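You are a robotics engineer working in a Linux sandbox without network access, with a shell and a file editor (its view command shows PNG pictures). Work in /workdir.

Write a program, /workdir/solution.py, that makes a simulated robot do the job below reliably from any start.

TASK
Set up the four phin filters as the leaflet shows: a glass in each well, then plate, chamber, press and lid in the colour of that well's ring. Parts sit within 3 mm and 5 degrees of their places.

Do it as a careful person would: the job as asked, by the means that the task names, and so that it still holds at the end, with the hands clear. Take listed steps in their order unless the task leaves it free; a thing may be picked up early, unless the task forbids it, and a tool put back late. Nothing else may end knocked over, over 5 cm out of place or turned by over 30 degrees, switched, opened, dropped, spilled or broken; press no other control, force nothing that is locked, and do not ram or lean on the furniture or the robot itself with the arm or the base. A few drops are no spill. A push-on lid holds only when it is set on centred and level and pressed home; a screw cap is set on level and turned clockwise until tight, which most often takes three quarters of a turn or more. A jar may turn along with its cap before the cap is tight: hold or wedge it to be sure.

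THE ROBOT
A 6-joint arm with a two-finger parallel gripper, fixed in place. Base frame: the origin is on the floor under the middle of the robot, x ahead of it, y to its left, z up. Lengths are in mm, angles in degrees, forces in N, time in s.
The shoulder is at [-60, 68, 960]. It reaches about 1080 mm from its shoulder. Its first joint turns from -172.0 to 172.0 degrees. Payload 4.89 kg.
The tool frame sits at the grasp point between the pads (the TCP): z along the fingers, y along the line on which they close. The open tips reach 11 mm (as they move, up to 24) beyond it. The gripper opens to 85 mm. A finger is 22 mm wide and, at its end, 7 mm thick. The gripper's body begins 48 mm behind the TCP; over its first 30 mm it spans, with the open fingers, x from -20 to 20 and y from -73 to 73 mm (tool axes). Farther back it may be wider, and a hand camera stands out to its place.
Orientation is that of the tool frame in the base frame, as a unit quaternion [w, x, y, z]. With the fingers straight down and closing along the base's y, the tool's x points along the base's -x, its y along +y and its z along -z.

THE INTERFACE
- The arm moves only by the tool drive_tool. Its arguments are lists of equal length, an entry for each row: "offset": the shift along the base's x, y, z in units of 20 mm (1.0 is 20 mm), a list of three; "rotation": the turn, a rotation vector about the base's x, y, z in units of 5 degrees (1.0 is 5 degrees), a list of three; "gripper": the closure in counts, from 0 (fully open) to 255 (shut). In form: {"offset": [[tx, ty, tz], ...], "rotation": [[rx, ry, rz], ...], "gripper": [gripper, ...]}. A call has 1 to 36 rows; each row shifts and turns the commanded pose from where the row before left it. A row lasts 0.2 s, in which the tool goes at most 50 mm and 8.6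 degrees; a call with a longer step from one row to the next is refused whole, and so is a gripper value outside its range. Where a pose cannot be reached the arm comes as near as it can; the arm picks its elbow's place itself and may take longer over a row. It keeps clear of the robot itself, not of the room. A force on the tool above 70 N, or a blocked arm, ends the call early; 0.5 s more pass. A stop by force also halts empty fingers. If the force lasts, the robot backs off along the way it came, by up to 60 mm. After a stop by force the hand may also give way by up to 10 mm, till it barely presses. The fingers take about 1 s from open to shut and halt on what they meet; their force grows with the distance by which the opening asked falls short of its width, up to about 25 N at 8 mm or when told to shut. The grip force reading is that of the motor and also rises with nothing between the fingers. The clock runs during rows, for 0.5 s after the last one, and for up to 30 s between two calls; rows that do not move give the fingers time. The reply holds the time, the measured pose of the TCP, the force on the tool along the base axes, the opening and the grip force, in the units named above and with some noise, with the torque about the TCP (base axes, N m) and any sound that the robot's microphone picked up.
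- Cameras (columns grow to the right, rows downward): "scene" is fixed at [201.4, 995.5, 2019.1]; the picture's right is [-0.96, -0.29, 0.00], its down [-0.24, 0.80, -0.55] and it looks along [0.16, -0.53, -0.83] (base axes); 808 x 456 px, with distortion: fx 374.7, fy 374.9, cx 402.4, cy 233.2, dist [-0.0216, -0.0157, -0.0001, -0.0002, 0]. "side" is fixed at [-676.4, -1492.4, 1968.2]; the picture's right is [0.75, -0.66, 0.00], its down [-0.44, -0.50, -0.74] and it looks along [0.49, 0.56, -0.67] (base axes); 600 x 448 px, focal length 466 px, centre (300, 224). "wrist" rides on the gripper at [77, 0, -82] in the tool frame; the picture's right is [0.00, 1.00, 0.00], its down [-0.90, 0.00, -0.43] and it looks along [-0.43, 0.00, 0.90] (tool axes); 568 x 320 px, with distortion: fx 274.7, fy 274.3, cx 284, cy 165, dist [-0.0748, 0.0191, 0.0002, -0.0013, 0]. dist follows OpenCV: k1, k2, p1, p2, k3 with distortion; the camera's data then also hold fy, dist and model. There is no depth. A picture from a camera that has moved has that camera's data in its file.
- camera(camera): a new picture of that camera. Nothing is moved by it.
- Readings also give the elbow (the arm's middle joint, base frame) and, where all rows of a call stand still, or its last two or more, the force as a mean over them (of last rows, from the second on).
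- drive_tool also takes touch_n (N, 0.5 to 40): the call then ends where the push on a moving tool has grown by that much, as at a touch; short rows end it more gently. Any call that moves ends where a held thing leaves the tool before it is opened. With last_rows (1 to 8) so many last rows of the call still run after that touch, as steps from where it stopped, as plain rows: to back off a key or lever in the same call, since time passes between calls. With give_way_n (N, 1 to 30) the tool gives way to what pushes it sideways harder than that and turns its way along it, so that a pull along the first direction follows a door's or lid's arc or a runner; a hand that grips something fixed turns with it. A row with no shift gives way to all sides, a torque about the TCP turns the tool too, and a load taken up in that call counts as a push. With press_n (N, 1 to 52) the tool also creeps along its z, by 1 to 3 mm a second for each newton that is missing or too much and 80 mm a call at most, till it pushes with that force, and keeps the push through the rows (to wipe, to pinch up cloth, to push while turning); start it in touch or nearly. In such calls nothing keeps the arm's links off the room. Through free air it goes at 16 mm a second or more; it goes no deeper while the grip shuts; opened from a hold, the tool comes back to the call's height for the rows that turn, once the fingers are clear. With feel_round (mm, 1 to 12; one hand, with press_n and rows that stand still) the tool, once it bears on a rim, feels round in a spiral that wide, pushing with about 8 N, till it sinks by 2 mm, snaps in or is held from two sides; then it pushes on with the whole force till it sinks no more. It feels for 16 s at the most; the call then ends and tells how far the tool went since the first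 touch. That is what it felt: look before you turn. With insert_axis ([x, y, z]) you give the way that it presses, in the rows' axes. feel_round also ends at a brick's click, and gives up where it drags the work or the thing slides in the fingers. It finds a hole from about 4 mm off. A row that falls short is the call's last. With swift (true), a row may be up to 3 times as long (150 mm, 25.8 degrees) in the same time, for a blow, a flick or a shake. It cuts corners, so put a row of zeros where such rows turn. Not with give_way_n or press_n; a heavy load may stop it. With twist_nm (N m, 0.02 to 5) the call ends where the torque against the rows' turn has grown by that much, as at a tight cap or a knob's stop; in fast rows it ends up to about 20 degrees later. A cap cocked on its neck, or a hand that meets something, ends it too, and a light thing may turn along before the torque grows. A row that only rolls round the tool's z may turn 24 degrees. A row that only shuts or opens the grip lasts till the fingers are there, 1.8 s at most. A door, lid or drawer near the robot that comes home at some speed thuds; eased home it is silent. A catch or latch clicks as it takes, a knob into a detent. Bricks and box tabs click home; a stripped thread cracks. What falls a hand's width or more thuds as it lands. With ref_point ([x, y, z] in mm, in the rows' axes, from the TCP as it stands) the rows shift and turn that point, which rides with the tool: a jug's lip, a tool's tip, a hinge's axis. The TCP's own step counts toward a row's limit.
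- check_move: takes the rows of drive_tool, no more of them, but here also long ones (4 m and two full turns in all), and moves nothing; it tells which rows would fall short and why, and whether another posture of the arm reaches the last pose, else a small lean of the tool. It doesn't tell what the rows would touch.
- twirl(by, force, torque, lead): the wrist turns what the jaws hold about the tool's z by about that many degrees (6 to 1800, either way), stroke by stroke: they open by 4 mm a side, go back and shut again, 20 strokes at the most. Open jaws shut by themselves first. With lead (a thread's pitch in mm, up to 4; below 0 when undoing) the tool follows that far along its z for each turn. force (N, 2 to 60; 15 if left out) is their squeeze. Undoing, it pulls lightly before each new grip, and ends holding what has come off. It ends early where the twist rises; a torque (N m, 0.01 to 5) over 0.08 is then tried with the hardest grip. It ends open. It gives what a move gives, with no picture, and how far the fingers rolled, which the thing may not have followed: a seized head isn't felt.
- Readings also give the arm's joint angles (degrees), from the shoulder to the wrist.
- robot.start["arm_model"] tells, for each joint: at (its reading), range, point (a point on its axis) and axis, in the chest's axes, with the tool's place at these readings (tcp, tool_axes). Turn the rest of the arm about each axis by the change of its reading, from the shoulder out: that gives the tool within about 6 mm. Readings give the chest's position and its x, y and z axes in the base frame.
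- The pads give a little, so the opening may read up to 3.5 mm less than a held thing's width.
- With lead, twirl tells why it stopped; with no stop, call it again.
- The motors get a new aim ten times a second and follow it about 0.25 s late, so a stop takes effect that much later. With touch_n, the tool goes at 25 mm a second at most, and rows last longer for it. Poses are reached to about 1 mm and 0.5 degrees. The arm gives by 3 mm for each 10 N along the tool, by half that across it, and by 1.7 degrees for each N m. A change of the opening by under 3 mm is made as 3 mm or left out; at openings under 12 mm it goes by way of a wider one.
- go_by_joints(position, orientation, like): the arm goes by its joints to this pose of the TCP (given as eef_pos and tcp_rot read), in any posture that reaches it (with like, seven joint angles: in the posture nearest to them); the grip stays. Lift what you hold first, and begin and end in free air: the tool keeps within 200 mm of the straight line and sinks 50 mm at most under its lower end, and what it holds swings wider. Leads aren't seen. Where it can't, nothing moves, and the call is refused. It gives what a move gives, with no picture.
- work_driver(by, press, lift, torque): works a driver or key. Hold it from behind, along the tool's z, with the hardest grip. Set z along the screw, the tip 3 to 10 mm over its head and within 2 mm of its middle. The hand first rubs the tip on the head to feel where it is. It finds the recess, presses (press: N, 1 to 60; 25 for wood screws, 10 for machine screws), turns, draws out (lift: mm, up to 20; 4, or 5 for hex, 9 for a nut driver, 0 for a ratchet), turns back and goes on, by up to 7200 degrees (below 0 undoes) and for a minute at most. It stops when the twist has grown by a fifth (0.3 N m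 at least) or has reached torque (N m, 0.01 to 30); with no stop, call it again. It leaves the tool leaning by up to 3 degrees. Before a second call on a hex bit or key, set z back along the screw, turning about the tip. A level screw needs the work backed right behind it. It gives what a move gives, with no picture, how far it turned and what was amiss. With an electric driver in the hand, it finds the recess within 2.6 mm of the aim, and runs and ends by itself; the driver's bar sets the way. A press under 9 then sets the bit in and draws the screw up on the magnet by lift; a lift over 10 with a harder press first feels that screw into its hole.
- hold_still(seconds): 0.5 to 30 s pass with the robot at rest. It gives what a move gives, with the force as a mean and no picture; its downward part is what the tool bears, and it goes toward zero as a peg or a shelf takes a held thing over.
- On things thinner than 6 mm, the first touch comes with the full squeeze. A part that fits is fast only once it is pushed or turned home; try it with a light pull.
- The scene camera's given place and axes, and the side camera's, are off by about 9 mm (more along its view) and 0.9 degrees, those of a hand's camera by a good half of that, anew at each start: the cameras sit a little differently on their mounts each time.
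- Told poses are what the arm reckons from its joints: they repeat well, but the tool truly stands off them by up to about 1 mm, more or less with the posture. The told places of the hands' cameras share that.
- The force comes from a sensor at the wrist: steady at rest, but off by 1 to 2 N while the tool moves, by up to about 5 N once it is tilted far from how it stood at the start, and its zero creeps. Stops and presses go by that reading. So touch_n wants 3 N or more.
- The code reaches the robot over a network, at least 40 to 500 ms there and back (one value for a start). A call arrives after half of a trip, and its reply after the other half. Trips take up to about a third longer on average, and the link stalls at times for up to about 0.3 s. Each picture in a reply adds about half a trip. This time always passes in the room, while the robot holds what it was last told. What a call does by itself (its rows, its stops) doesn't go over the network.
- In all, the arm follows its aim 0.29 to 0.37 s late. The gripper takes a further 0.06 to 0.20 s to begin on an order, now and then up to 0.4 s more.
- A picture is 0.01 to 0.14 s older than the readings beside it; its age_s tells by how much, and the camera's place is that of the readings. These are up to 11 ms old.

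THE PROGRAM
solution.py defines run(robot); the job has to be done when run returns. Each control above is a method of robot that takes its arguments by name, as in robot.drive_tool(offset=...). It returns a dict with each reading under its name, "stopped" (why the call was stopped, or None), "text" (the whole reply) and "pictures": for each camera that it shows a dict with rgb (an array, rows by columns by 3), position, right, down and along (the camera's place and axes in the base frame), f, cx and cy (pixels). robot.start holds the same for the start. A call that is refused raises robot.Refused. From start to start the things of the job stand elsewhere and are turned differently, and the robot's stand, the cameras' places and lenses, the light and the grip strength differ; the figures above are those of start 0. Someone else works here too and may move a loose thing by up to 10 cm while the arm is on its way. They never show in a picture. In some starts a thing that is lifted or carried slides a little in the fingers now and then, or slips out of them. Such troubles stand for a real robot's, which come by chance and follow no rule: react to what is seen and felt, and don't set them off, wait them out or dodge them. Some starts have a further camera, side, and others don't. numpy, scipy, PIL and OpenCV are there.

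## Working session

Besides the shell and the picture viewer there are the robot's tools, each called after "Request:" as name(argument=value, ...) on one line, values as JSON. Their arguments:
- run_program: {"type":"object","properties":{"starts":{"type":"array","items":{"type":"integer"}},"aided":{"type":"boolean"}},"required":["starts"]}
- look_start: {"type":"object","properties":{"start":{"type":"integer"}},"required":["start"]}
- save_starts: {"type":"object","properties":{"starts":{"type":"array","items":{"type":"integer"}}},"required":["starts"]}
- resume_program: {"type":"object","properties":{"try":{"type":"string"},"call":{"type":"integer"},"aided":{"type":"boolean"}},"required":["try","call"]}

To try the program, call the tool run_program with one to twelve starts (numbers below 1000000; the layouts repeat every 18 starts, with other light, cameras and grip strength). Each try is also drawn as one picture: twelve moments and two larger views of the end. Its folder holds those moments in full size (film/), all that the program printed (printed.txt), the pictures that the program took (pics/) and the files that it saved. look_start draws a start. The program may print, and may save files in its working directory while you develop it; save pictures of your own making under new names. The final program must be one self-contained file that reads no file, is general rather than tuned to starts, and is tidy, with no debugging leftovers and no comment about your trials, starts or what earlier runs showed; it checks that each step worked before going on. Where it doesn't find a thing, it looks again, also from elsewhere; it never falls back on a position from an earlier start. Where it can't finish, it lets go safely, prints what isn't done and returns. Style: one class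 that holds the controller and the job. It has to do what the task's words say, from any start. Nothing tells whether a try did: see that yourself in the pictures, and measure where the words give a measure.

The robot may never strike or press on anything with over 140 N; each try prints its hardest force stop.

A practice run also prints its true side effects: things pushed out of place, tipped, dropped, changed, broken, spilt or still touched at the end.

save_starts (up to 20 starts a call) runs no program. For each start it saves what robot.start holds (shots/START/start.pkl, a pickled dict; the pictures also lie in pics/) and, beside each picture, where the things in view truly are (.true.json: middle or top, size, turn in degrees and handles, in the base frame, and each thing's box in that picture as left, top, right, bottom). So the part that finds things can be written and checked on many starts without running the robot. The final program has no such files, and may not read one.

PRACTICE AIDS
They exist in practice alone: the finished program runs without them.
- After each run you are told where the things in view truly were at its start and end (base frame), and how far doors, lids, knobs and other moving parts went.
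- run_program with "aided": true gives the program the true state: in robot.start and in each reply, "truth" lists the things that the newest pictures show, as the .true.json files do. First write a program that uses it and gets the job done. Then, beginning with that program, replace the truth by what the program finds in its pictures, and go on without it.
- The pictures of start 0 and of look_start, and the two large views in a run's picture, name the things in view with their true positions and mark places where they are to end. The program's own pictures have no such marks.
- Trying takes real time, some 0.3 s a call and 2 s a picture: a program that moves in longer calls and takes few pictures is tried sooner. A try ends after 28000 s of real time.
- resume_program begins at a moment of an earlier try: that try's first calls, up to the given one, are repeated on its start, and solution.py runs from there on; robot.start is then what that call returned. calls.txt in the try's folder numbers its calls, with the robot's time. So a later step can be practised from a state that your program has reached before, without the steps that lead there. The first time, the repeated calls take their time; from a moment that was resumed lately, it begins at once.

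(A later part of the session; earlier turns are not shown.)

```bash
cd /workdir && sed -n 1,420p solution.py
```

```text
"""Sets up four phin filters: a glass in each well, then plate, chamber, press and lid in its ring's colour.

All is measured with the wrist camera, by fitting the parts' outlines to the edges in its pictures.
Lengths are in mm and angles in degrees.
"""
from collections import Counter, namedtuple
from functools import lru_cache
from itertools import combinations, product
from types import SimpleNamespace as Record

import cv2
import numpy as np
from scipy.optimize import least_squares
from scipy.spatial import KDTree
from scipy.spatial.transform import Rotation

UP = np.array([0.0, 0.0, 1.0])
COLOURS = ("red", "gold", "green", "blue")
ORDER = ("glass", "plate", "chamber", "press", "lid")
LAYERS = ("ring",) + ORDER

# Every part is a solid of revolution; points are (radius, height over its foot).
#   section: its cut outline              edges: circles that show as edges
#   walls: cones whose outlines show      marks: the edges by which it is searched for when upright
#   paint: where its colour is read       body: circles round its coloured bulk, the first at its waist
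Shape = namedtuple("Shape", "section edges walls marks paint body", defaults=((),) * 6)
SHAPES = {
    "ring": Shape(
        edges=((38.2, 0), (26.3, 0)), marks=((38.2, 0), (26.3, 0)), paint=((30, 0), (35, 0))),
    "glass": Shape(
        edges=((28.4, 75), (25.6, 75)), walls=(((24.6, 4), (28.1, 72)),),
        marks=((28.2, 75), (25.6, 75)), paint=((27, 75), (20, 75)),
        body=((26.7, 44), (28, 75), (24.4, 0))),
    "tipped glass": Shape(
        section=((0, 0), (24.4, 0), (28.4, 75), (26, 75), (22.5, 5), (0, 5)),
        edges=((28.4, 75), (24.3, 0)), walls=(((24.6, 4), (28.1, 72)),)),
    "plate": Shape(
        section=((0, 0), (23.5, 0), (23.5, 7), (38.2, 7), (38.2, 9.3), (27.8, 9.3), (27.8, 18),
                 (26.2, 18), (26.2, 9), (0, 9)),
        edges=((38.2, 9.3), (27.8, 18), (26.1, 17.3), (22, 9.3), (23.5, 0)),
        marks=((38.2, 9.3), (26.6, 17)), paint=((34, 9.3), (26.8, 18), (23, 9)),
        body=((38, 8), (27.8, 18), (23.5, 0))),
    "chamber": Shape(
        section=((0, 0), (24, 0), (25.3, 53), (28, 53), (28, 54), (23.6, 54), (22.7, 3), (0, 3)),
        edges=((28, 54), (23.6, 54), (24, 0)), walls=(((24.1, 3), (25.3, 50)),),
        marks=((28, 54), (23.6, 54)), paint=((25.8, 54), (20, 54)),
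        body=((24.7, 28), (28, 54), (24, 0))),
    "press": Shape(
        section=((0, 0), (20.6, 0), (21.1, 3), (2.85, 3), (2.85, 30), (6.45, 30), (6.45, 40), (5.55, 42), (0, 42)),
        edges=((21.1, 3), (5.55, 41.9), (6.45, 30.1), (20.6, 0)),
        walls=(((2.85, 7), (2.85, 29)), ((6.45, 31), (6.45, 40))),
        marks=((21.1, 3), (21.1, 3), (5.55, 41.9)), paint=((19, 3), (3, 42), (3, 30)),
        body=((21, 1.5), (2, 18), (6, 31), (6, 41))),
    "lid": Shape(
        section=((0, 0), (21.5, 0), (21.5, 5), (29.3, 5), (29.3, 6.2), (18, 10), (6.5, 12), (6.9, 21.9),
                 (4, 23.5), (0, 24)),
        edges=((29.3, 6.2), (6.9, 21.9), (6.5, 12), (21.5, 0)), walls=(((6.6, 13), (6.9, 21)),),
        marks=((29.3, 6.2), (29.3, 6.2), (6.9, 21.9)), paint=((26, 7.5), (19, 10)),
        body=((29.3, 5.5), (18, 10), (21.5, 0))),
}
HEIGHT = {kind: max(z for _, z in SHAPES[kind].edges + SHAPES[kind].section) for kind in LAYERS}
RADIUS = {kind: max(r for r, _ in SHAPES[kind].edges) for kind in LAYERS}
WAIST = {kind: SHAPES[kind].body[0][1] for kind in ORDER}

# How a part is gripped and where it goes.
#   width: between the pads               tip: height of the finger tips over its foot
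#   slack: opening added to let it go     girth: between the pads when it has toppled and is held by its waist
#   entry, seat: height of its foot over the rings as it enters what is below, and when it is home
Grip = namedtuple("Grip", "width tip slack girth entry seat", defaults=(0,) * 6)
GRIPS = {
    "ring": Grip(),
    "glass": Grip(56.2, 43, 7, 54.5, 0, -13.7),
    "plate": Grip(56.1, 11, 7, 75.5, 61.3, 54.2),
    "chamber": Grip(51.6, 32, 7, 50, 72.2, 63.3),
    "press": Grip(12.9, 34.5, 3.4, 41.5, 117.3, 66.3),
    "lid": Grip(13.6, 14, 7, 58, 117.3, 111.2),
}

# How well the outline of a part must fit for it to count as sitting on a stack, and as found astray.
SEATED_FIT = {"ring": 0.75, "glass": 0.68, "plate": 0.6, "chamber": 0.76, "press": 0.5, "lid": 0.72}
STRAY_FIT = {"glass": 0.51, "plate": 0.55, "chamber": 0.59, "press": 0.45, "lid": 0.5}

WELL_PITCH = 104.2
CARRIER_SIDE = 210.0
TRAY_DEPTH, TABLE_DEPTH = 22.0, 26.0  # under the rings
LEAFLET_GAP = 160.0  # the hand keeps off a leaflet that leans back from this far behind the carrier's middle
TRIES = 7  # for each part

SHOULDER = np.array([60.0, 0.0, 960.0])
WRIST_RADIUS = 62.0
PITCH_RANGE = (-42.0, 58.0)  # in which the hand can set a part down
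DOWN = Rotation.from_quat([0, 1, 0, 0])
MOUNT = np.array([77.0, 0.0, -81.5])
HAND_BOXES = np.array([((-22, -73, -80), (22, 73, -48)), ((-48, -73, -250), (48, 73, -78)),
                       ((20, -50, -120), (105, 50, -62))], float)


# ---------- geometry
# A pose of the tool is (x, y, z, yaw, pitch, roll); with no turns the fingers point down.

def unit(v):
    return v / np.maximum(np.linalg.norm(v, axis=-1, keepdims=True), 1e-9)


def apart(a, b):
    """The level distance between two places."""
    return np.linalg.norm(np.asarray(a)[..., :2] - np.asarray(b)[..., :2], axis=-1)


def lean(axis):
    return np.degrees(np.arccos(np.clip(axis[2], -1, 1)))


def azimuth(place):
    return np.degrees(np.arctan2(place[1] - SHOULDER[1], place[0] - SHOULDER[0]))


def frame_of(axis):
    """A rotation matrix whose z is the given axis."""
    x = unit(np.cross([0, 1, 0], axis) if abs(axis[1]) < 0.9 else np.cross(axis, UP))
    return np.c_[x, np.cross(axis, x), axis]


def circle(radius, height, count):
    a = np.linspace(0, 2 * np.pi, count, endpoint=False)
    return np.c_[radius * np.cos(a), radius * np.sin(a), np.full(count, float(height))]


def points_on(part):
    shape = SHAPES[part.kind]
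    return part.foot + np.vstack([circle(r, z, 24) for r, z in shape.edges + shape.body]) @ frame_of(part.axis).T


def middle_of(part):
    return part.foot + part.axis * HEIGHT[part.kind] / 2


def toppled(part):
    return lean(part.axis) > 35


def turn_of(pose):
    return Rotation.from_euler("ZYX", np.asarray(pose)[..., 3:], degrees=True) * DOWN


def shifted(pose, by):
    return np.r_[pose[:3] + by, pose[3:]]


def backed(pose, distance):
    """The pose drawn back along the fingers."""
    return shifted(pose, -distance * turn_of(pose).apply(UP))


def eased(start, goal, step=30.0):
    """Poses along a straight way that begins and ends slowly. The short last step makes the arm arrive exactly."""
    length = max(np.linalg.norm(goal[:3] - start[:3]), np.linalg.norm(goal[3:] - start[3:]) * step / 7.5)
    marks = [0.0]
    while length - marks[-1] > 4.5:
        marks.append(marks[-1] + min(step, 6 + marks[-1], max(0.6 * (length - marks[-1]), 2)))
    return start + np.r_[np.array(marks[1:]) / max(length, 1), 1][:, None] * (goal - start)


def wrist_joints(pose):
    """The middles of the wrist's three joints, from the hand back to the forearm, and the arm's heading."""
    along = turn_of(pose).apply(UP)
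    last = pose[:3] - 242.1 * along
    heading = np.radians(azimuth(last)) - np.arcsin(134 / max(apart(last, SHOULDER), 134))
    side = np.array([-np.sin(heading), np.cos(heading), 0])
    second = last - 100 * unit(np.cross(along, side))
    return np.array([last, second, second - 134 * side]), np.degrees(heading)


def spare_reach(pose):
    """How much farther the arm could stretch at a pose, fold up, and turn its last joint."""
    joints, heading = wrist_joints(pose)
    return (809 - np.linalg.norm(joints[2] - SHOULDER), apart(joints[0], SHOULDER) - 280,
            164 - abs(heading - pose[3]))


def within_reach(pose):
    """The pose, drawn toward the shoulder or away from it as far as the arm asks."""
    pose = np.array(pose, float)
    for _ in range(6):
        stretch, fold, _ = np.minimum(spare_reach(pose), 0)
        pose[:2] += unit(pose[:2] - SHOULDER[:2]) * (stretch - fold)
    return pose


def tip_reach(opening):
    """How far the finger tips stand beyond the TCP at an opening."""
    return np.interp(opening, (12, 18, 45, 55, 65, 85), (24.3, 24.2, 21.7, 19.9, 17.8, 11.1))


def finger_boxes(opening):
    """Boxes (lowest corner, highest corner) round the fingers, in the tool frame."""
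    half, tip = opening / 2, tip_reach(opening)
    boxes = []
    for low, high in (((-12, half, tip - 40), (12, half + 12, tip)),
                      ((-18, half + 2, -60), (18, half + 32, tip - 38))):
        boxes += [(low, high), ((low[0], -high[1], low[2]), (high[0], -low[1], high[2]))]
    return np.array(boxes, float)


def clearance(pose, opening, points):
    """The gap between the hand or wrist and the nearest of some points."""
    local = turn_of(pose).inv().apply(points - pose[:3])[:, None]
    boxes = np.vstack([finger_boxes(opening), HAND_BOXES])
    outside = np.maximum(np.maximum(boxes[:, 0] - local, local - boxes[:, 1]), 0)
    wrist = np.linalg.norm(points[:, None] - wrist_joints(pose)[0], axis=2).min() - WRIST_RADIUS
    return min(np.linalg.norm(outside, axis=2).min(), wrist)


def hang(pose, opening, held=None):
    """How far the hand, the wrist and a held part reach down under the TCP."""
    down = turn_of(pose).inv().apply(-UP)
    hand = (np.vstack([finger_boxes(opening), HAND_BOXES]) * down).max(1).sum(1).max()
    wrist = pose[2] - wrist_joints(pose)[0][:, 2].min() + WRIST_RADIUS
    return max(hand, wrist, (points_on(held) @ down).max() if held else 0)


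# ---------- pictures

def white_of(picture):
    """The colour cast of a picture."""
    rgb = picture["rgb"].reshape(-1, 3).astype(float)
    rgb = np.vstack([rgb[rgb.min(1) > 50], np.ones(3)])
    return np.median(rgb / rgb.mean(1, keepdims=True), 0)


def make_view(picture, tcp, axes, opening, white):
    """A wrist picture with its gradients, its colour classes and the tool's pose."""
    rgb = picture["rgb"].astype(np.float32) / white.astype(np.float32)
    soft = cv2.GaussianBlur(rgb, (0, 0), 0.6)
    gradient = [cv2.Sobel(soft, cv2.CV_32F, *d, scale=1 / 8) for d in ((1, 0), (0, 1))]
    hue, sat, value = cv2.split(cv2.cvtColor(soft, cv2.COLOR_RGB2HSV))
    classes = np.dstack([
        ((hue > 335) | (hue < 8)) & (sat > 0.35) & (value > 45),
        (hue > 28) & (hue < 62) & ((sat > 0.55) & (value > 60) | (sat > 0.2) & (value > 225)),
        (hue > 115) & (hue < 175) & (sat > 0.38) & (value > 25),
        (hue > 195) & (hue < 255) & (sat > 0.3) & (value > 45),
    ]).astype(np.float32)
    pale = ((hue > 65) & (hue < 190) & (sat > 0.05) & (sat < 0.38)).astype(np.float32)
    return Record(rgb=rgb, gradient=gradient, classes=classes, pale=pale, tcp=tcp, axes=axes, opening=opening,
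                  focal=np.array([picture["f"], picture.get("fy", picture["f"])]),
                  centre=np.array([picture["cx"], picture["cy"]]) - 0.5,
                  dist=np.array(picture.get("dist", np.zeros(5)), float))


def mount_camera(view, place, turn):
    """Puts the view's camera at a place and turn given in the tool frame."""
    view.eye, view.cam = view.tcp + view.axes @ place, view.axes @ turn
    return view


def distort(view, x, y):
    k1, k2, p1, p2, k3 = view.dist
    r = np.minimum(x * x + y * y, 2.5)
    gain = 1 + r * (k1 + r * (k2 + r * k3))
    return x * gain + 2 * p1 * x * y + p2 * (r + 2 * x * x), y * gain + p1 * (r + 2 * y * y) + 2 * p2 * x * y


def project(view, points):
    q = (points - view.eye) @ view.cam
    depth = np.maximum(q[..., 2], 1.0)
    x, y = np.clip(q[..., 0] / depth, -3, 3), np.clip(q[..., 1] / depth, -3, 3)
    return np.stack(distort(view, x, y), -1) * view.focal + view.centre


def rays(view, pixels):
    goal = (np.asarray(pixels, float) - view.centre) / view.focal
    q = goal.copy()
    for _ in range(8):
        q += goal - np.stack(distort(view, q[..., 0], q[..., 1]), -1)
    return unit(np.concatenate([q, np.ones_like(q[..., :1])], -1) @ view.cam.T)


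def on_level(view, pixels, z):
    d = rays(view, pixels)
    return view.eye + d * (z - view.eye[2]) / np.minimum(d[..., 2:], -0.05)


def sample(image, pixels):
    grid = pixels.astype(np.float32)
    flat = grid.ndim == 2
    out = cv2.remap(image, grid[:, None] if flat else grid, None, cv2.INTER_LINEAR)
    return out[:, 0] if flat else out


def in_sight(view, points):
    """Which points lie in the picture and not behind a finger."""
    pixels = project(view, points)
    seen = ((pixels > 3) & (pixels < np.array(view.rgb.shape[1::-1]) - 4)).all(-1)
    eye = (view.eye - view.tcp) @ view.axes
    way = (points - view.eye) @ view.axes + 1e-9
    for low, high in finger_boxes(view.opening):
        a, b = (low - 1.2 - eye) / way, (high + 1.2 - eye) / way
        enter, leave = np.minimum(a, b).max(-1), np.maximum(a, b).min(-1)
        seen &= ~((enter < leave) & (enter < 1) & (leave > 0))
    return seen


# ---------- fitting parts to pictures

@lru_cache(None)
def solid(kind):
    """The part's section as a mask, four cells a millimetre, by height and radius."""
    mask = np.zeros((330, 170), np.uint8)
    if SHAPES[kind].section:
        cv2.fillPoly(mask, [np.round(np.array(SHAPES[kind].section) * 4 + (0, 4)).astype(np.int32)], 1)
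    return cv2.erode(mask, np.ones((3, 3), np.uint8)).astype(bool)


def hidden_by(kind, points, eye):
    """Which points a part hides from the eye; all in the part's own frame."""
    path = points[:, None] + unit(eye - points)[:, None] * np.arange(0.5, 90, 0.6)[:, None]
    r = np.minimum(np.hypot(path[..., 0], path[..., 1]) * 4 + 0.5, 169).astype(int)
    z = np.clip(path[..., 2] * 4 + 4.5, 0, 329).astype(int)
    return solid(kind)[z, r].any(1)


def outline(view, kind, foot, axis=UP, cover=()):
    """The part's edge points that the view shows, in its own frame, and their normals in the picture."""
    kind = "tipped glass" if kind == "glass" and axis[2] < 0.87 else kind
    frame = frame_of(axis)
    eye = (view.eye - foot) @ frame
    points, tangents = [], []
    for r, z in SHAPES[kind].edges:
        ring = circle(r, z, int(16 + 2 * r))
        points.append(ring)
        tangents.append(np.cross(UP, ring) / r)
    for (r0, z0), (r1, z1) in SHAPES[kind].walls:
        cosine = (r0 + (r1 - r0) * (eye[2] - z0) / (z1 - z0)) / max(np.hypot(eye[0], eye[1]), 1e-6)
        for side in (-1, 1) if abs(cosine) < 0.85 else ():
            a = np.arctan2(eye[1], eye[0]) + side * np.arccos(cosine)
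            ends = np.array([[r * np.cos(a), r * np.sin(a), z] for r, z in ((r0, z0), (r1, z1))])
            line = np.linspace(*ends, int((z1 - z0) / 3) + 2)
            points.append(line)
            tangents.append(np.tile(unit(ends[1] - ends[0]), (len(line), 1)))
    group = np.concatenate([np.full(len(p), i) for i, p in enumerate(points)])
    points, tangents = np.vstack(points), np.vstack(tangents)
    world = foot + points @ frame.T
    shown = ~hidden_by(kind, points, eye)
    for other, place in cover:
        shown &= ~hidden_by(other, world - place, view.eye - place)
    keep = shown & in_sight(view, world)
    along = unit(project(view, world + 0.1 * tangents @ frame.T) - project(view, world))
    return Record(points=points[keep], normals=(along[:, ::-1] * (1, -1))[keep], group=group[keep],
                  share=keep.sum() / max(shown.sum(), 1))


def edge_peaks(view, pixels, normals, reach):
    """Edges that cross each normal: their offsets along it and their strengths (0 to 1), row by row."""
    steps = np.arange(-reach - 1, reach + 1.01, 0.5)
    grid = pixels[:, None] + steps[:, None] * normals[:, None]
    gx, gy = (sample(g, grid) for g in view.gradient)
    nx, ny = normals[:, 0, None, None], normals[:, 1, None, None]
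    across = np.linalg.norm(gx * nx + gy * ny, axis=2)
    askew = np.linalg.norm(gx * ny - gy * nx, axis=2)[:, 2:-2]
    before, here, after = across[:, :-4], across[:, 2:-2], across[:, 4:]
    peak = (here > across[:, 1:-3]) & (here >= across[:, 3:-1])
    shift = np.clip(0.5 * (before - after) / np.minimum(before - 2 * here + after, -1e-6), -0.5, 0.5)
    strength = np.maximum(here - 1.5 * askew - 0.5, 0)
    strength = peak * strength / (strength + 5)
    best = np.argsort(-strength, axis=1)[:, :int(reach / 1.5) + 2]
    return np.take_along_axis(steps[2:-2] + shift, best, 1), np.take_along_axis(strength, best, 1)


def align(offsets, strengths, jacobian, error, doubt, blur):
    """The change of the parameters that lays the outline on the edges. `error` is how far the
    parameters now lie from what was expected, `doubt` how far they may."""
    step = np.zeros(jacobian.shape[1])
    for width in np.geomspace(blur, 0.5, 10):
        miss = offsets - (jacobian @ step)[:, None]
        vote = strengths * np.exp(-0.5 * (miss / width) ** 2)
        vote /= vote.sum(1, keepdims=True) + 0.12
        weight = vote.sum(1) / (2 * width) ** 2
        pull = (vote * miss).sum(1) / (2 * width) ** 2
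        normal = jacobian.T @ (jacobian * weight[:, None]) + np.diag(doubt ** -2.0)
        step += np.linalg.solve(normal, jacobian.T @ pull - (error + step) / doubt ** 2)
    return step


def agreement(offsets, strengths, shifts, width=0.9):
    """For each outline point, how well an edge lies at the given shift along its normal."""
    return (np.minimum(strengths * 2.5, 1) * np.exp(-0.5 * ((offsets - shifts[..., None]) / width) ** 2)).max(-1)


def fit_part(views, kind, foot, axis=UP, doubt=(5, 5, 0.01, 0.01, 0.01), search=3.0, cover=(), basis=np.eye(3)):
    """Fits a part's pose to the edges in some views. `doubt` bounds the shifts (mm) along the columns
    of `basis` and the tilts (degrees) about its first two; `search` is how far off the guess may be."""
    foot, axis, doubt = np.array(foot, float), np.array(axis, float), np.array(doubt, float)
    error, result = np.zeros(5), Record(kind=kind, foot=foot, axis=axis, score=0.0, share=0.0)
    middle = max(z for _, z in SHAPES[kind].edges) * 0.8
    for stage in range(4):
        rows, shares = [], []
        for view in views:
            line = outline(view, kind, foot, axis, cover)
            shares.append(line.share)
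            if len(line.points) < 20:
                continue
            world = foot + line.points @ frame_of(axis).T
            pixels = project(view, world)
            lever = world - foot - middle * axis
            moves = list(basis.T) + [np.radians(1) * np.cross(b, lever) for b in basis.T[:2]]
            jacobian = np.stack([((project(view, world + m) - pixels) * line.normals).sum(1) for m in moves], 1)
            reach = 3 + (np.ceil(search * np.abs(jacobian[:, :2]).max()) if stage == 0 else 0)
            rows.append((*edge_peaks(view, pixels, line.normals, reach), jacobian))
        if not rows:
            return result
        width = min(r[0].shape[1] for r in rows)
        offsets, strengths = (np.vstack([r[i][:, :width] for r in rows]) for i in (0, 1))
        jacobian = np.vstack([r[2] for r in rows])
        if stage == 0:
            spans = [np.linspace(-search, search, 2 * int(search / 0.7) + 1) if d > 1.5 else [0] for d in doubt[:3]]
            grid = np.stack(np.meshgrid(*spans, [0], [0]), -1).reshape(-1, 5)
            fits = [agreement(offsets[::2], strengths[::2], g @ jacobian[::2].T, 1.2).mean(1)
                    for g in np.array_split(grid, len(grid) // 500 + 1)]
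            step = grid[np.argmax(np.concatenate(fits))]
        elif stage < 3:
```

```bash
cd /workdir && sed -n 420,830p solution.py
```

```text
        elif stage < 3:
            step = align(offsets, strengths, jacobian, error, doubt, 1.4 if stage == 1 else 0.8)
        else:
            score = agreement(offsets, strengths, np.zeros(len(offsets))).mean()
            return Record(kind=kind, foot=foot, axis=axis, score=score, share=max(shares))
        error += step
        tilted = Rotation.from_rotvec(basis[:, :2] @ step[3:], degrees=True).apply(axis)
        foot, axis = foot + basis @ step[:3] + middle * (axis - tilted), tilted


def colour_shares(view, kind, foot, axis=UP):
    """The share of each colour, and last of the glass's tint, on the part's surface."""
    points = foot + np.vstack([circle(r, z, 24) for r, z in SHAPES[kind].paint]) @ frame_of(axis).T
    points = points[in_sight(view, points)]
    if len(points) < 8:
        return np.zeros(5)
    pixels = project(view, points)
    return np.r_[sample(view.classes, pixels).mean(0), sample(view.pale, pixels).mean()]


# ---------- finding parts

def candidates(view, kind, level, around, span, count):
    """Places within `span` of `around` where an upright part of a kind may stand on a level."""
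    cell = max(1.0, (view.eye[2] - level) / 250)
    ticks = np.arange(-span - 42, span + 42, cell)
    grid = np.stack(np.meshgrid(around[0] + ticks, around[1] + ticks, [0.0]), -1)[:, :, 0]
    total, fields = 0, {}
    for r, z in SHAPES[kind].marks:
        if z not in fields:
            plane = grid + (0, 0, level + z)
            flat = cv2.GaussianBlur(sample(view.rgb, project(view, plane)), (0, 0), 0.7)
            seen = cv2.resize(in_sight(view, plane[::3, ::3]).astype(np.float32), flat.shape[1::-1])
            gx, gy = (cv2.Sobel(flat, cv2.CV_32F, *d, scale=1 / 8) for d in ((1, 0), (0, 1)))
            power = (gx * gx + gy * gy).sum(2) + 9
            fields[z] = (seen * (gx * gx - gy * gy).sum(2) / power, seen * 2 * (gx * gy).sum(2) / power)
        half = int(r / cell) + 3
        x, y = np.meshgrid(*[np.arange(-half, half + 1, dtype=np.float32)] * 2)
        band = np.exp(-0.5 * ((np.hypot(x, y) - r / cell) / 0.9) ** 2)
        band /= band.sum()
        turn = 2 * np.arctan2(y, x)
        for field, wave in zip(fields[z], (np.cos(turn), np.sin(turn))):
            total = total + cv2.filter2D(field, -1, band * wave, borderType=cv2.BORDER_CONSTANT)
    total /= len(SHAPES[kind].marks)
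    peaks = (total == cv2.dilate(total, np.ones((11, 11), np.uint8))) & (total > 0.27)
    return grid[peaks][np.argsort(-total[peaks])[:count]] + (0, 0, level)


def find_upright(view, kind, level, around, span):
    """Upright parts of a kind on a level, each with its colour (None for a glass)."""
    found = []
    for place in candidates(view, kind, level, around, span, 30):
        shares = colour_shares(view, kind, place)
        if shares[4] > 0.75 if kind == "glass" else shares[:4].max() > 0.4:
            part = fit_part([view], kind, place, doubt=(5, 5, 1, 0.01, 0.01))
            part.colour = None if kind == "glass" else COLOURS[np.argmax(shares[:4])]
            if part.score > 0.55 and part.share > 0.5:
                found.append(part)
    return found


def colour_field(view, colour):
    """For each pixel, how much it speaks for a part of a colour (-0.5 to 0.5); 0 on the fingers."""
    own = view.pale if colour is None else view.classes[..., COLOURS.index(colour)]
    pixels = np.stack(np.meshgrid(*map(np.arange, own.shape[::-1])), -1)
    free = in_sight(view, view.eye + 250 * rays(view, pixels))
    return cv2.GaussianBlur((np.maximum(own, 0.3 * view.classes.max(2)) - 0.5) * free, (0, 0), 1.0)


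def silhouette_scores(views, fields, kind, waists, axes):
    """For many poses of a part, how well it fills a patch of its colour in each view."""
    model = np.vstack([circle(r, z - WAIST[kind], 6 + int(r / 2)) for r, z in SHAPES[kind].body])
    across = unit(np.cross(axes, (0.6, 0.64, 0.48)))
    points = waists[:, None] + model @ np.stack([across, np.cross(axes, across), axes], 1)
    ways, total = circle(1, 0, 14)[:, :2], 0
    for view, field in zip(views, fields):
        pixels = project(view, points)
        border = np.take_along_axis(pixels, (pixels @ ways.T).argmax(1)[..., None], 1)
        contrast = sample(field, border - 2 * ways) - sample(field, border + 2 * ways)
        total = total + sample(field, pixels).mean(1) + 0.7 * contrast.mean(1)
    return total


def dimmed(view, field, parts):
    """A colour field in which the patches of some known parts count for little."""
    weight = np.ones_like(field)
    for part in parts:
        cv2.fillConvexPoly(weight, cv2.convexHull(project(view, points_on(part)).round().astype(np.int32)), 0.3)
    return np.where(field > 0, field * cv2.GaussianBlur(weight, (0, 0), 2), field)


def squares(places):
    """For each place, the number of the table's square that it lies over."""
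    return np.unique(np.floor(places[:, :2] / 60), axis=0, return_inverse=True)[1].ravel()


def crowding(places):
    """For each place, how many of those before it lie over the same square."""
    square = squares(places)
    return np.array([np.count_nonzero(square[:i] == s) for i, s in enumerate(square)])


def rough_poses(views, kind, colour, around, known):
    """Likely (waist, axis) pairs for a part near a place, where none of the known parts explains its colour.
    Each square of the table gets a share of the guesses, so that a large patch doesn't crowd out a thin part."""
    fields, chance = [colour_field(v, colour) for v in views], np.random.default_rng(0)
    grid = around + np.mgrid[-220:221:5, -220:221:5, 0:180:5].reshape(3, -1, 36).transpose(1, 2, 0)
    hull = grid[np.mean([sample(f, project(v, grid)) for v, f in zip(views, fields)], 0) > 0.3]
    alike = [part for part in known if part.colour == colour]
    for part in alike:
        x, y, z = ((hull - part.foot) @ frame_of(part.axis)).T
        hull = hull[(np.hypot(x, y) > RADIUS[part.kind]) | (z < -15) | (z > HEIGHT[part.kind] + 3)]
    if not len(hull):
        return []
    fields, square = [dimmed(v, f, alike) for v, f in zip(views, fields)], squares(hull)
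    odds = np.bincount(square)[square] ** -0.7
    waists, axes = chance.choice(hull, 1000, p=odds / odds.sum()), unit(chance.normal(size=(1000, 3)))
    for spread in np.geomspace(6, 0.7, 12):
        noise = chance.normal(size=(2, 32, len(axes), 3)) * spread * (np.arange(32) > 0)[:, None, None]
        waists, axes = (waists + noise[0]).reshape(-1, 3), unit(axes + noise[1] / 16).reshape(-1, 3)
        scores = silhouette_scores(views, fields, kind, waists, axes)
        order = np.argsort(-scores)
        _, best_in_cell = np.unique(np.floor(np.c_[waists / 24, axes / 0.7][order]), axis=0, return_index=True)
        kept = order[np.sort(best_in_cell)]
        kept = kept[np.argsort(0.05 * crowding(waists[kept]) - scores[kept])[:150]]
        waists, axes = waists[kept], axes[kept]
    poses = []
    for waist, axis in zip(waists, axes):
        if all(np.linalg.norm(waist - w) + 30 * np.linalg.norm(axis - a) > 12 for w, a in poses):
            poses.append((waist, axis))
    at_rest = [UP, *circle(1, 0, 12)[:6]]
    return poses[:20] + list(product(waists[crowding(waists) == 0][:2], at_rest))


def find_strays(views, kind, colour, around, known):
    """Parts of a kind in any attitude near a place on the trays' level, the best fit first.
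    A clear glass looks much the same either way up, so it is never taken to stand on its rim."""
    doubt, found = (5, 5, 5, 10, 10), []
    fits = [fit_part(views, kind, waist - WAIST[kind] * way, way, doubt, 2.5)
            for waist, axis in rough_poses(views, kind, colour, around, known)
            for way in (axis, -axis) if kind != "glass" or lean(way) < 135]
    for count, jolts in ((16, [np.zeros(3)]), (3, circle(0.15, 0, 6)), (2, circle(0.07, 0, 3))):
        for part, jolt in product(sorted(fits, key=lambda p: -p.score)[:count], jolts):
            axis = unit(part.axis + frame_of(part.axis) @ jolt)
            fits.append(fit_part(views, kind, middle_of(part) - axis * HEIGHT[kind] / 2, axis, doubt, 5))
    for part in sorted(fits, key=lambda p: -p.score):
        others = found + [p for p in known if p.kind == kind]
        new = all(np.linalg.norm(middle_of(part) - middle_of(p)) > RADIUS[kind] for p in others)
        if new and points_on(part)[:, 2].min() > around[2] - 9:
            part.colour = colour
            found.append(part)
    return found


def rivals(view, part, other):
    """Whether two findings can't both be true: they share a place, a colour and a kind, or a colour and a ray."""
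    rim = project(view, part.foot + SHAPES[part.kind].marks[0][1] * UP)
    behind = on_level(view, rim, other.foot[2] + SHAPES[other.kind].marks[0][1])
    in_line = part.view is view and apart(behind, other.foot) < 30
    twins = part.kind == other.kind != "glass"
    return part.colour == other.colour and (in_line or twins) or np.linalg.norm(part.foot - other.foot) < 32


class PhinSetter:
    """Drives the arm, keeps track of the parts and builds the four filters layer by layer.

    A step that goes wrong raises RuntimeError; `build` then looks at what is there and tries again.
    """

    def __init__(self, robot):
        self.robot = robot
        self.read(robot.start)
        self.count = 0
        self.told_turn = turn_of(self.pose).inv() * self.camera_turn(robot.start["pictures"]["wrist"])
        self.mount = (MOUNT, self.told_turn.as_matrix())
        self.white = None
        self.wells = {}
        self.leaflet = None
        self.layers = dict.fromkeys(COLOURS, 0)
        self.loose = []
        self.held = None
        self.vacated = []
        self.last_place = None
        self.grasps = []
        self.tries = Counter()
        self.vain_searches = Counter()
        self.trouble = None

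    @staticmethod
    def require(condition, trouble):
        if not condition:
            raise RuntimeError(trouble)

    def attempt(self, step, *arguments):
        """Runs a step; False if it went wrong."""
        try:
            step(*arguments)
        except (RuntimeError, self.robot.Refused) as trouble:
            self.trouble = trouble
            return False
        return True

    # ----- the arm

    def read(self, reply):
        self.state, self.opening = reply, reply["gripper_width"]
        angles = (Rotation.from_quat(np.roll(reply["tcp_rot"], -1)) * DOWN.inv()).as_euler("ZYX", degrees=True)
        joints = reply["joint angles"]
        angles[0] += 360 * np.round((joints[0] - joints[6] - angles[0]) / 360)
        self.pose = np.r_[reply["eef_pos"], angles]

    def drive(self, poses, **options):
        """Runs rows through the poses; False if something stopped them. Raises if a held part is lost."""
        poses = np.vstack([self.pose, poses, poses[-1]])
        turns = turn_of(poses)
        offsets = np.diff(poses[:, :3], axis=0) / 20
        rotations = (turns[1:] * turns[:-1].inv()).as_rotvec(degrees=True) / 5
        for rows in np.array_split(np.arange(len(offsets)), -(-len(offsets) // 36)):
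            self.read(self.robot.drive_tool(offset=offsets[rows].tolist(), rotation=rotations[rows].tolist(),
                                            gripper=[self.count] * len(rows), **options))
            stopped = self.state["stopped"] or ""
            halted = stopped or "out of reach" in self.state["text"]
            if self.held and "left the tool" in stopped:
                self.set_opening(0)
            if self.held and self.opening < self.held.width - 8:
                self.held, self.last_place = None, self.pose[:3]
                raise RuntimeError("the part slipped out of the fingers")
            if halted:
                return False
        return True

    def move(self, goal, step=30.0):
        return self.drive([within_reach(p) for p in eased(self.pose, goal, step)])

    def feel_to(self, goal, step=4.5):
        """Creeps toward a pose; False if the hand touches something on the way."""
        rows = int(max(np.linalg.norm(goal[:3] - self.pose[:3]), np.linalg.norm(goal[3:] - self.pose[3:])) / step) + 1
        return self.drive(np.linspace(self.pose, goal, rows + 1)[1:], touch_n=4)

    def travel(self, goal):
        """Goes to a pose, or to above it, without coming near anything that stands on the table."""
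        way = np.vstack([self.pose, [within_reach(p) for p in eased(self.pose, goal)]])
        safe = np.array([self.skyline(p) + hang(p, self.opening, self.held) for p in way])
        rows = np.arange(len(way))
        way[:, 2] = np.maximum(way[:, 2], (safe - 25 * abs(rows[:, None] - rows)).max(1))
        return self.drive([within_reach(p) for p in (*eased(self.pose, way[0]), *way[1:])])

    def approach(self, goal):
        """Travels to above a pose and feels its way down to it."""
        self.require(self.travel(goal), "the arm didn't get to its place")
        self.require(self.feel_to(goal), "something was in the way")

    def rise(self):
        """Goes straight up, clear even of parts that lie on one another."""
        self.move(shifted(self.pose, max(self.tray + 230 - self.pose[2], 0) * UP))

    def set_opening(self, width):
        self.count = int(np.clip(round(3 * (85.2 - width)), 0, 255))
        self.read(self.robot.drive_tool(offset=[[0, 0, 0]], rotation=[[0, 0, 0]], gripper=[self.count]))

    # ----- the camera

    @staticmethod
    def camera_turn(picture):
        return Rotation.from_matrix(np.c_[picture["right"], picture["down"], picture["along"]])

    def look(self):
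        picture = self.robot.camera(camera="wrist")["pictures"]["wrist"]
        white = white_of(picture) if self.white is None else self.white
        axes = (self.camera_turn(picture) * self.told_turn.inv()).as_matrix()
        view = make_view(picture, self.pose[:3], axes, self.opening, white)
        view.white = white
        return mount_camera(view, *self.mount)

    def look_from(self, pose):
        self.travel(pose)
        return self.look()

    def viewpoint(self, target, depth, yaw, pitch, roll=0.0, above=0.0):
        """The pose from which the camera, `depth` higher than a target, sees it `above` degrees over its middle."""
        pose = np.array([0, 0, 0, yaw, pitch, roll], float)
        place, turn = self.mount
        ray = turn_of(pose).apply(turn @ (0, -np.tan(np.radians(above)), 1))
        return shifted(pose, target + ray * depth / ray[2] - turn_of(pose).apply(place))

    # ----- the carrier

    @property
    def middle(self):
        return np.mean(list(self.wells.values()), 0)

    @property
    def tray(self):
        return self.middle[2] - TRAY_DEPTH

    @staticmethod
    def rings_in(view, level, around, span):
        """The carrier's rings that a view shows, by colour."""
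        rings = {}
        for place in candidates(view, "ring", level, around, span, 8):
            if colour_shares(view, "ring", place)[:4].max() > 0.5:
                ring = fit_part([view], "ring", place, doubt=(5, 5, 10, 0.01, 0.01), search=5)
                shares = colour_shares(view, "ring", ring.foot)[:4]
                if ring.score > 0.85 and ring.share > 0.6 and shares.max() > 0.5:
                    rings[COLOURS[np.argmax(shares)]] = ring.foot
        return rings

    def rings_anywhere(self, view):
        """The most rings of the right spacing that a view shows on any one level."""
        best = {}
        for depth in np.geomspace(240, 520, 22):
            level = view.eye[2] - depth
            rings = self.rings_in(view, level, on_level(view, view.centre, level), depth * 0.9)
            gaps = [apart(a, b) / WELL_PITCH for a, b in combinations(rings.values(), 2)]
            if len(rings) > len(best) and all(min(abs(g - 1), abs(g - 2 ** 0.5)) < 0.08 for g in gaps):
                best = rings
            if len(best) == 4:
                break
        return best

    def swing(self, goal):
        """Goes to a pose on a curve round the robot."""
        while abs(azimuth(goal) - azimuth(self.pose)) > 60:
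            by = np.copysign(45, azimuth(goal) - azimuth(self.pose))
            place = SHOULDER + Rotation.from_euler("z", by, degrees=True).apply(self.pose[:3] - SHOULDER)
            if not self.move(np.r_[place, azimuth(place), 0, 0]):
                return
        self.move(goal)

    def find_carrier(self):
        """Looks round the robot until all four rings are in one picture."""
        height, first = max(self.pose[2], 1040), azimuth(self.pose)
        self.move(shifted(self.pose, (height - self.pose[2]) * UP))
        for radius, pitch in ((560, 10), (400, 15), (680, 0)):
            for heading in sorted(np.arange(-120, 121, 40), key=lambda h: abs(h - first / 2) + abs(h) / 3):
                way = np.array([np.cos(np.radians(heading)), np.sin(np.radians(heading))])
                goal = np.r_[SHOULDER[:2] + radius * way, height, heading, pitch, 0]
                for _ in range(3):
                    self.swing(goal)
                    view = self.look()
                    rings = self.rings_anywhere(view)
                    if len(rings) == 4:
                        self.wells, self.white = rings, view.white
                        self.leaflet = self.middle + (LEAFLET_GAP, 0, -TABLE_DEPTH)
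                        return
                    if not rings:
                        break
                    middle = np.mean(list(rings.values()), 0)
                    goal = self.viewpoint(middle, height + 90 - middle[2], azimuth(middle), 10)
        raise RuntimeError("the carrier with its four rings wasn't found")

    def calibrate(self):
        """Finds the camera's true mount, and the wells, from the rings as seen from several sides."""
        stands = ((0, -10, 0), (70, 8, 0), (140, 22, 0), (-70, 8, 0), (-150, 22, 0), (-30, 12, -130), (-30, 12, 130))
        sightings = []
        for number, (turn, pitch, aside) in enumerate(stands):
            self.move(self.viewpoint(self.middle + (0, aside, 0), 235, azimuth(self.middle) + turn, pitch, above=4))
            view = self.look()
            for colour, foot in self.rings_in(view, self.middle[2], self.middle, 120).items():
                sightings.append((number, COLOURS.index(colour), view.tcp, view.axes, (foot - view.eye) @ view.cam))
        self.require(len(sightings) >= 18, "the rings were seen too seldom")
        stand, well, tcp, axes, seen = map(np.array, zip(*sightings))

        def unpack(x):
            """The mount, the wells, and how far the tool stood off its reading for each picture."""
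            turn = self.told_turn * Rotation.from_rotvec(x[3:6], degrees=True)
            return x[:3], turn.as_matrix(), np.c_[x[7:15].reshape(4, 2), np.full(4, x[6])], x[15:].reshape(-1, 3)

        def misses(x):
            place, turn, wells, slips = unpack(x)
            miss = (np.einsum("ni,nij->nj", wells[well] - tcp - slips[stand], axes) - place) @ turn - seen
            depth = (miss * unit(seen)).sum(1, keepdims=True)
            return np.r_[(miss - depth * unit(seen)).ravel() / 0.12, depth.ravel(), x[15:] / 0.4, x[3:6] / 0.5]

        corners = np.ravel([self.wells[c][:2] for c in COLOURS])
        guess = np.r_[MOUNT, 0, 0, 0, self.middle[2], corners, np.zeros(3 * len(stands))]
        place, turn, wells, slips = unpack(least_squares(misses, guess, loss="soft_l1", f_scale=1.5).x)
        self.require(abs(slips).max() < 1.5, "the sightings of the rings disagree")
        self.mount, self.wells = (place, turn), dict(zip(COLOURS, wells))

    def follow_carrier(self):
        """Moves the wells along if the carrier is seen to stand elsewhere."""
        view, found = self.look_from(self.viewpoint(self.middle, 340, azimuth(self.middle), 20)), {}
        for colour, layer in self.layers.items():
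            kind = {"glass": "ring", "press": "chamber"}.get(LAYERS[layer], LAYERS[layer])
            for part in find_upright(view, kind, self.middle[2] + GRIPS[kind].seat, self.middle, 200):
                if part.colour == colour:
                    found[colour] = complex(*part.foot[:2])
        if len(found) < 3:
            return
        old, new = np.array([(complex(*self.wells[c][:2]), found[c]) for c in found]).T
        turn = np.exp(1j * np.angle(np.vdot(old - old.mean(), new - new.mean())))
        shift = new.mean() - turn * old.mean()
        if abs(new - old).max() > 3 and abs(turn * old + shift - new).max() < 2:
            for well in self.wells.values():
                moved = turn * complex(*well[:2]) + shift
                well[:2] = moved.real, moved.imag

    # ----- the stacks

    def seat_of(self, colour, kind):
        return self.wells[colour] + GRIPS[kind].seat * UP

    def stacked(self):
        return [Record(kind=kind, colour=None if kind == "glass" else c, foot=self.seat_of(c, kind), axis=UP)
                for c in COLOURS for kind in LAYERS[:self.layers[c] + 1]]

    def covered(self, colour):
        """Whether a loose part lies over a well."""
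        return any(apart(points_on(part), self.wells[colour]).min() < 40 for part in self.loose)
```

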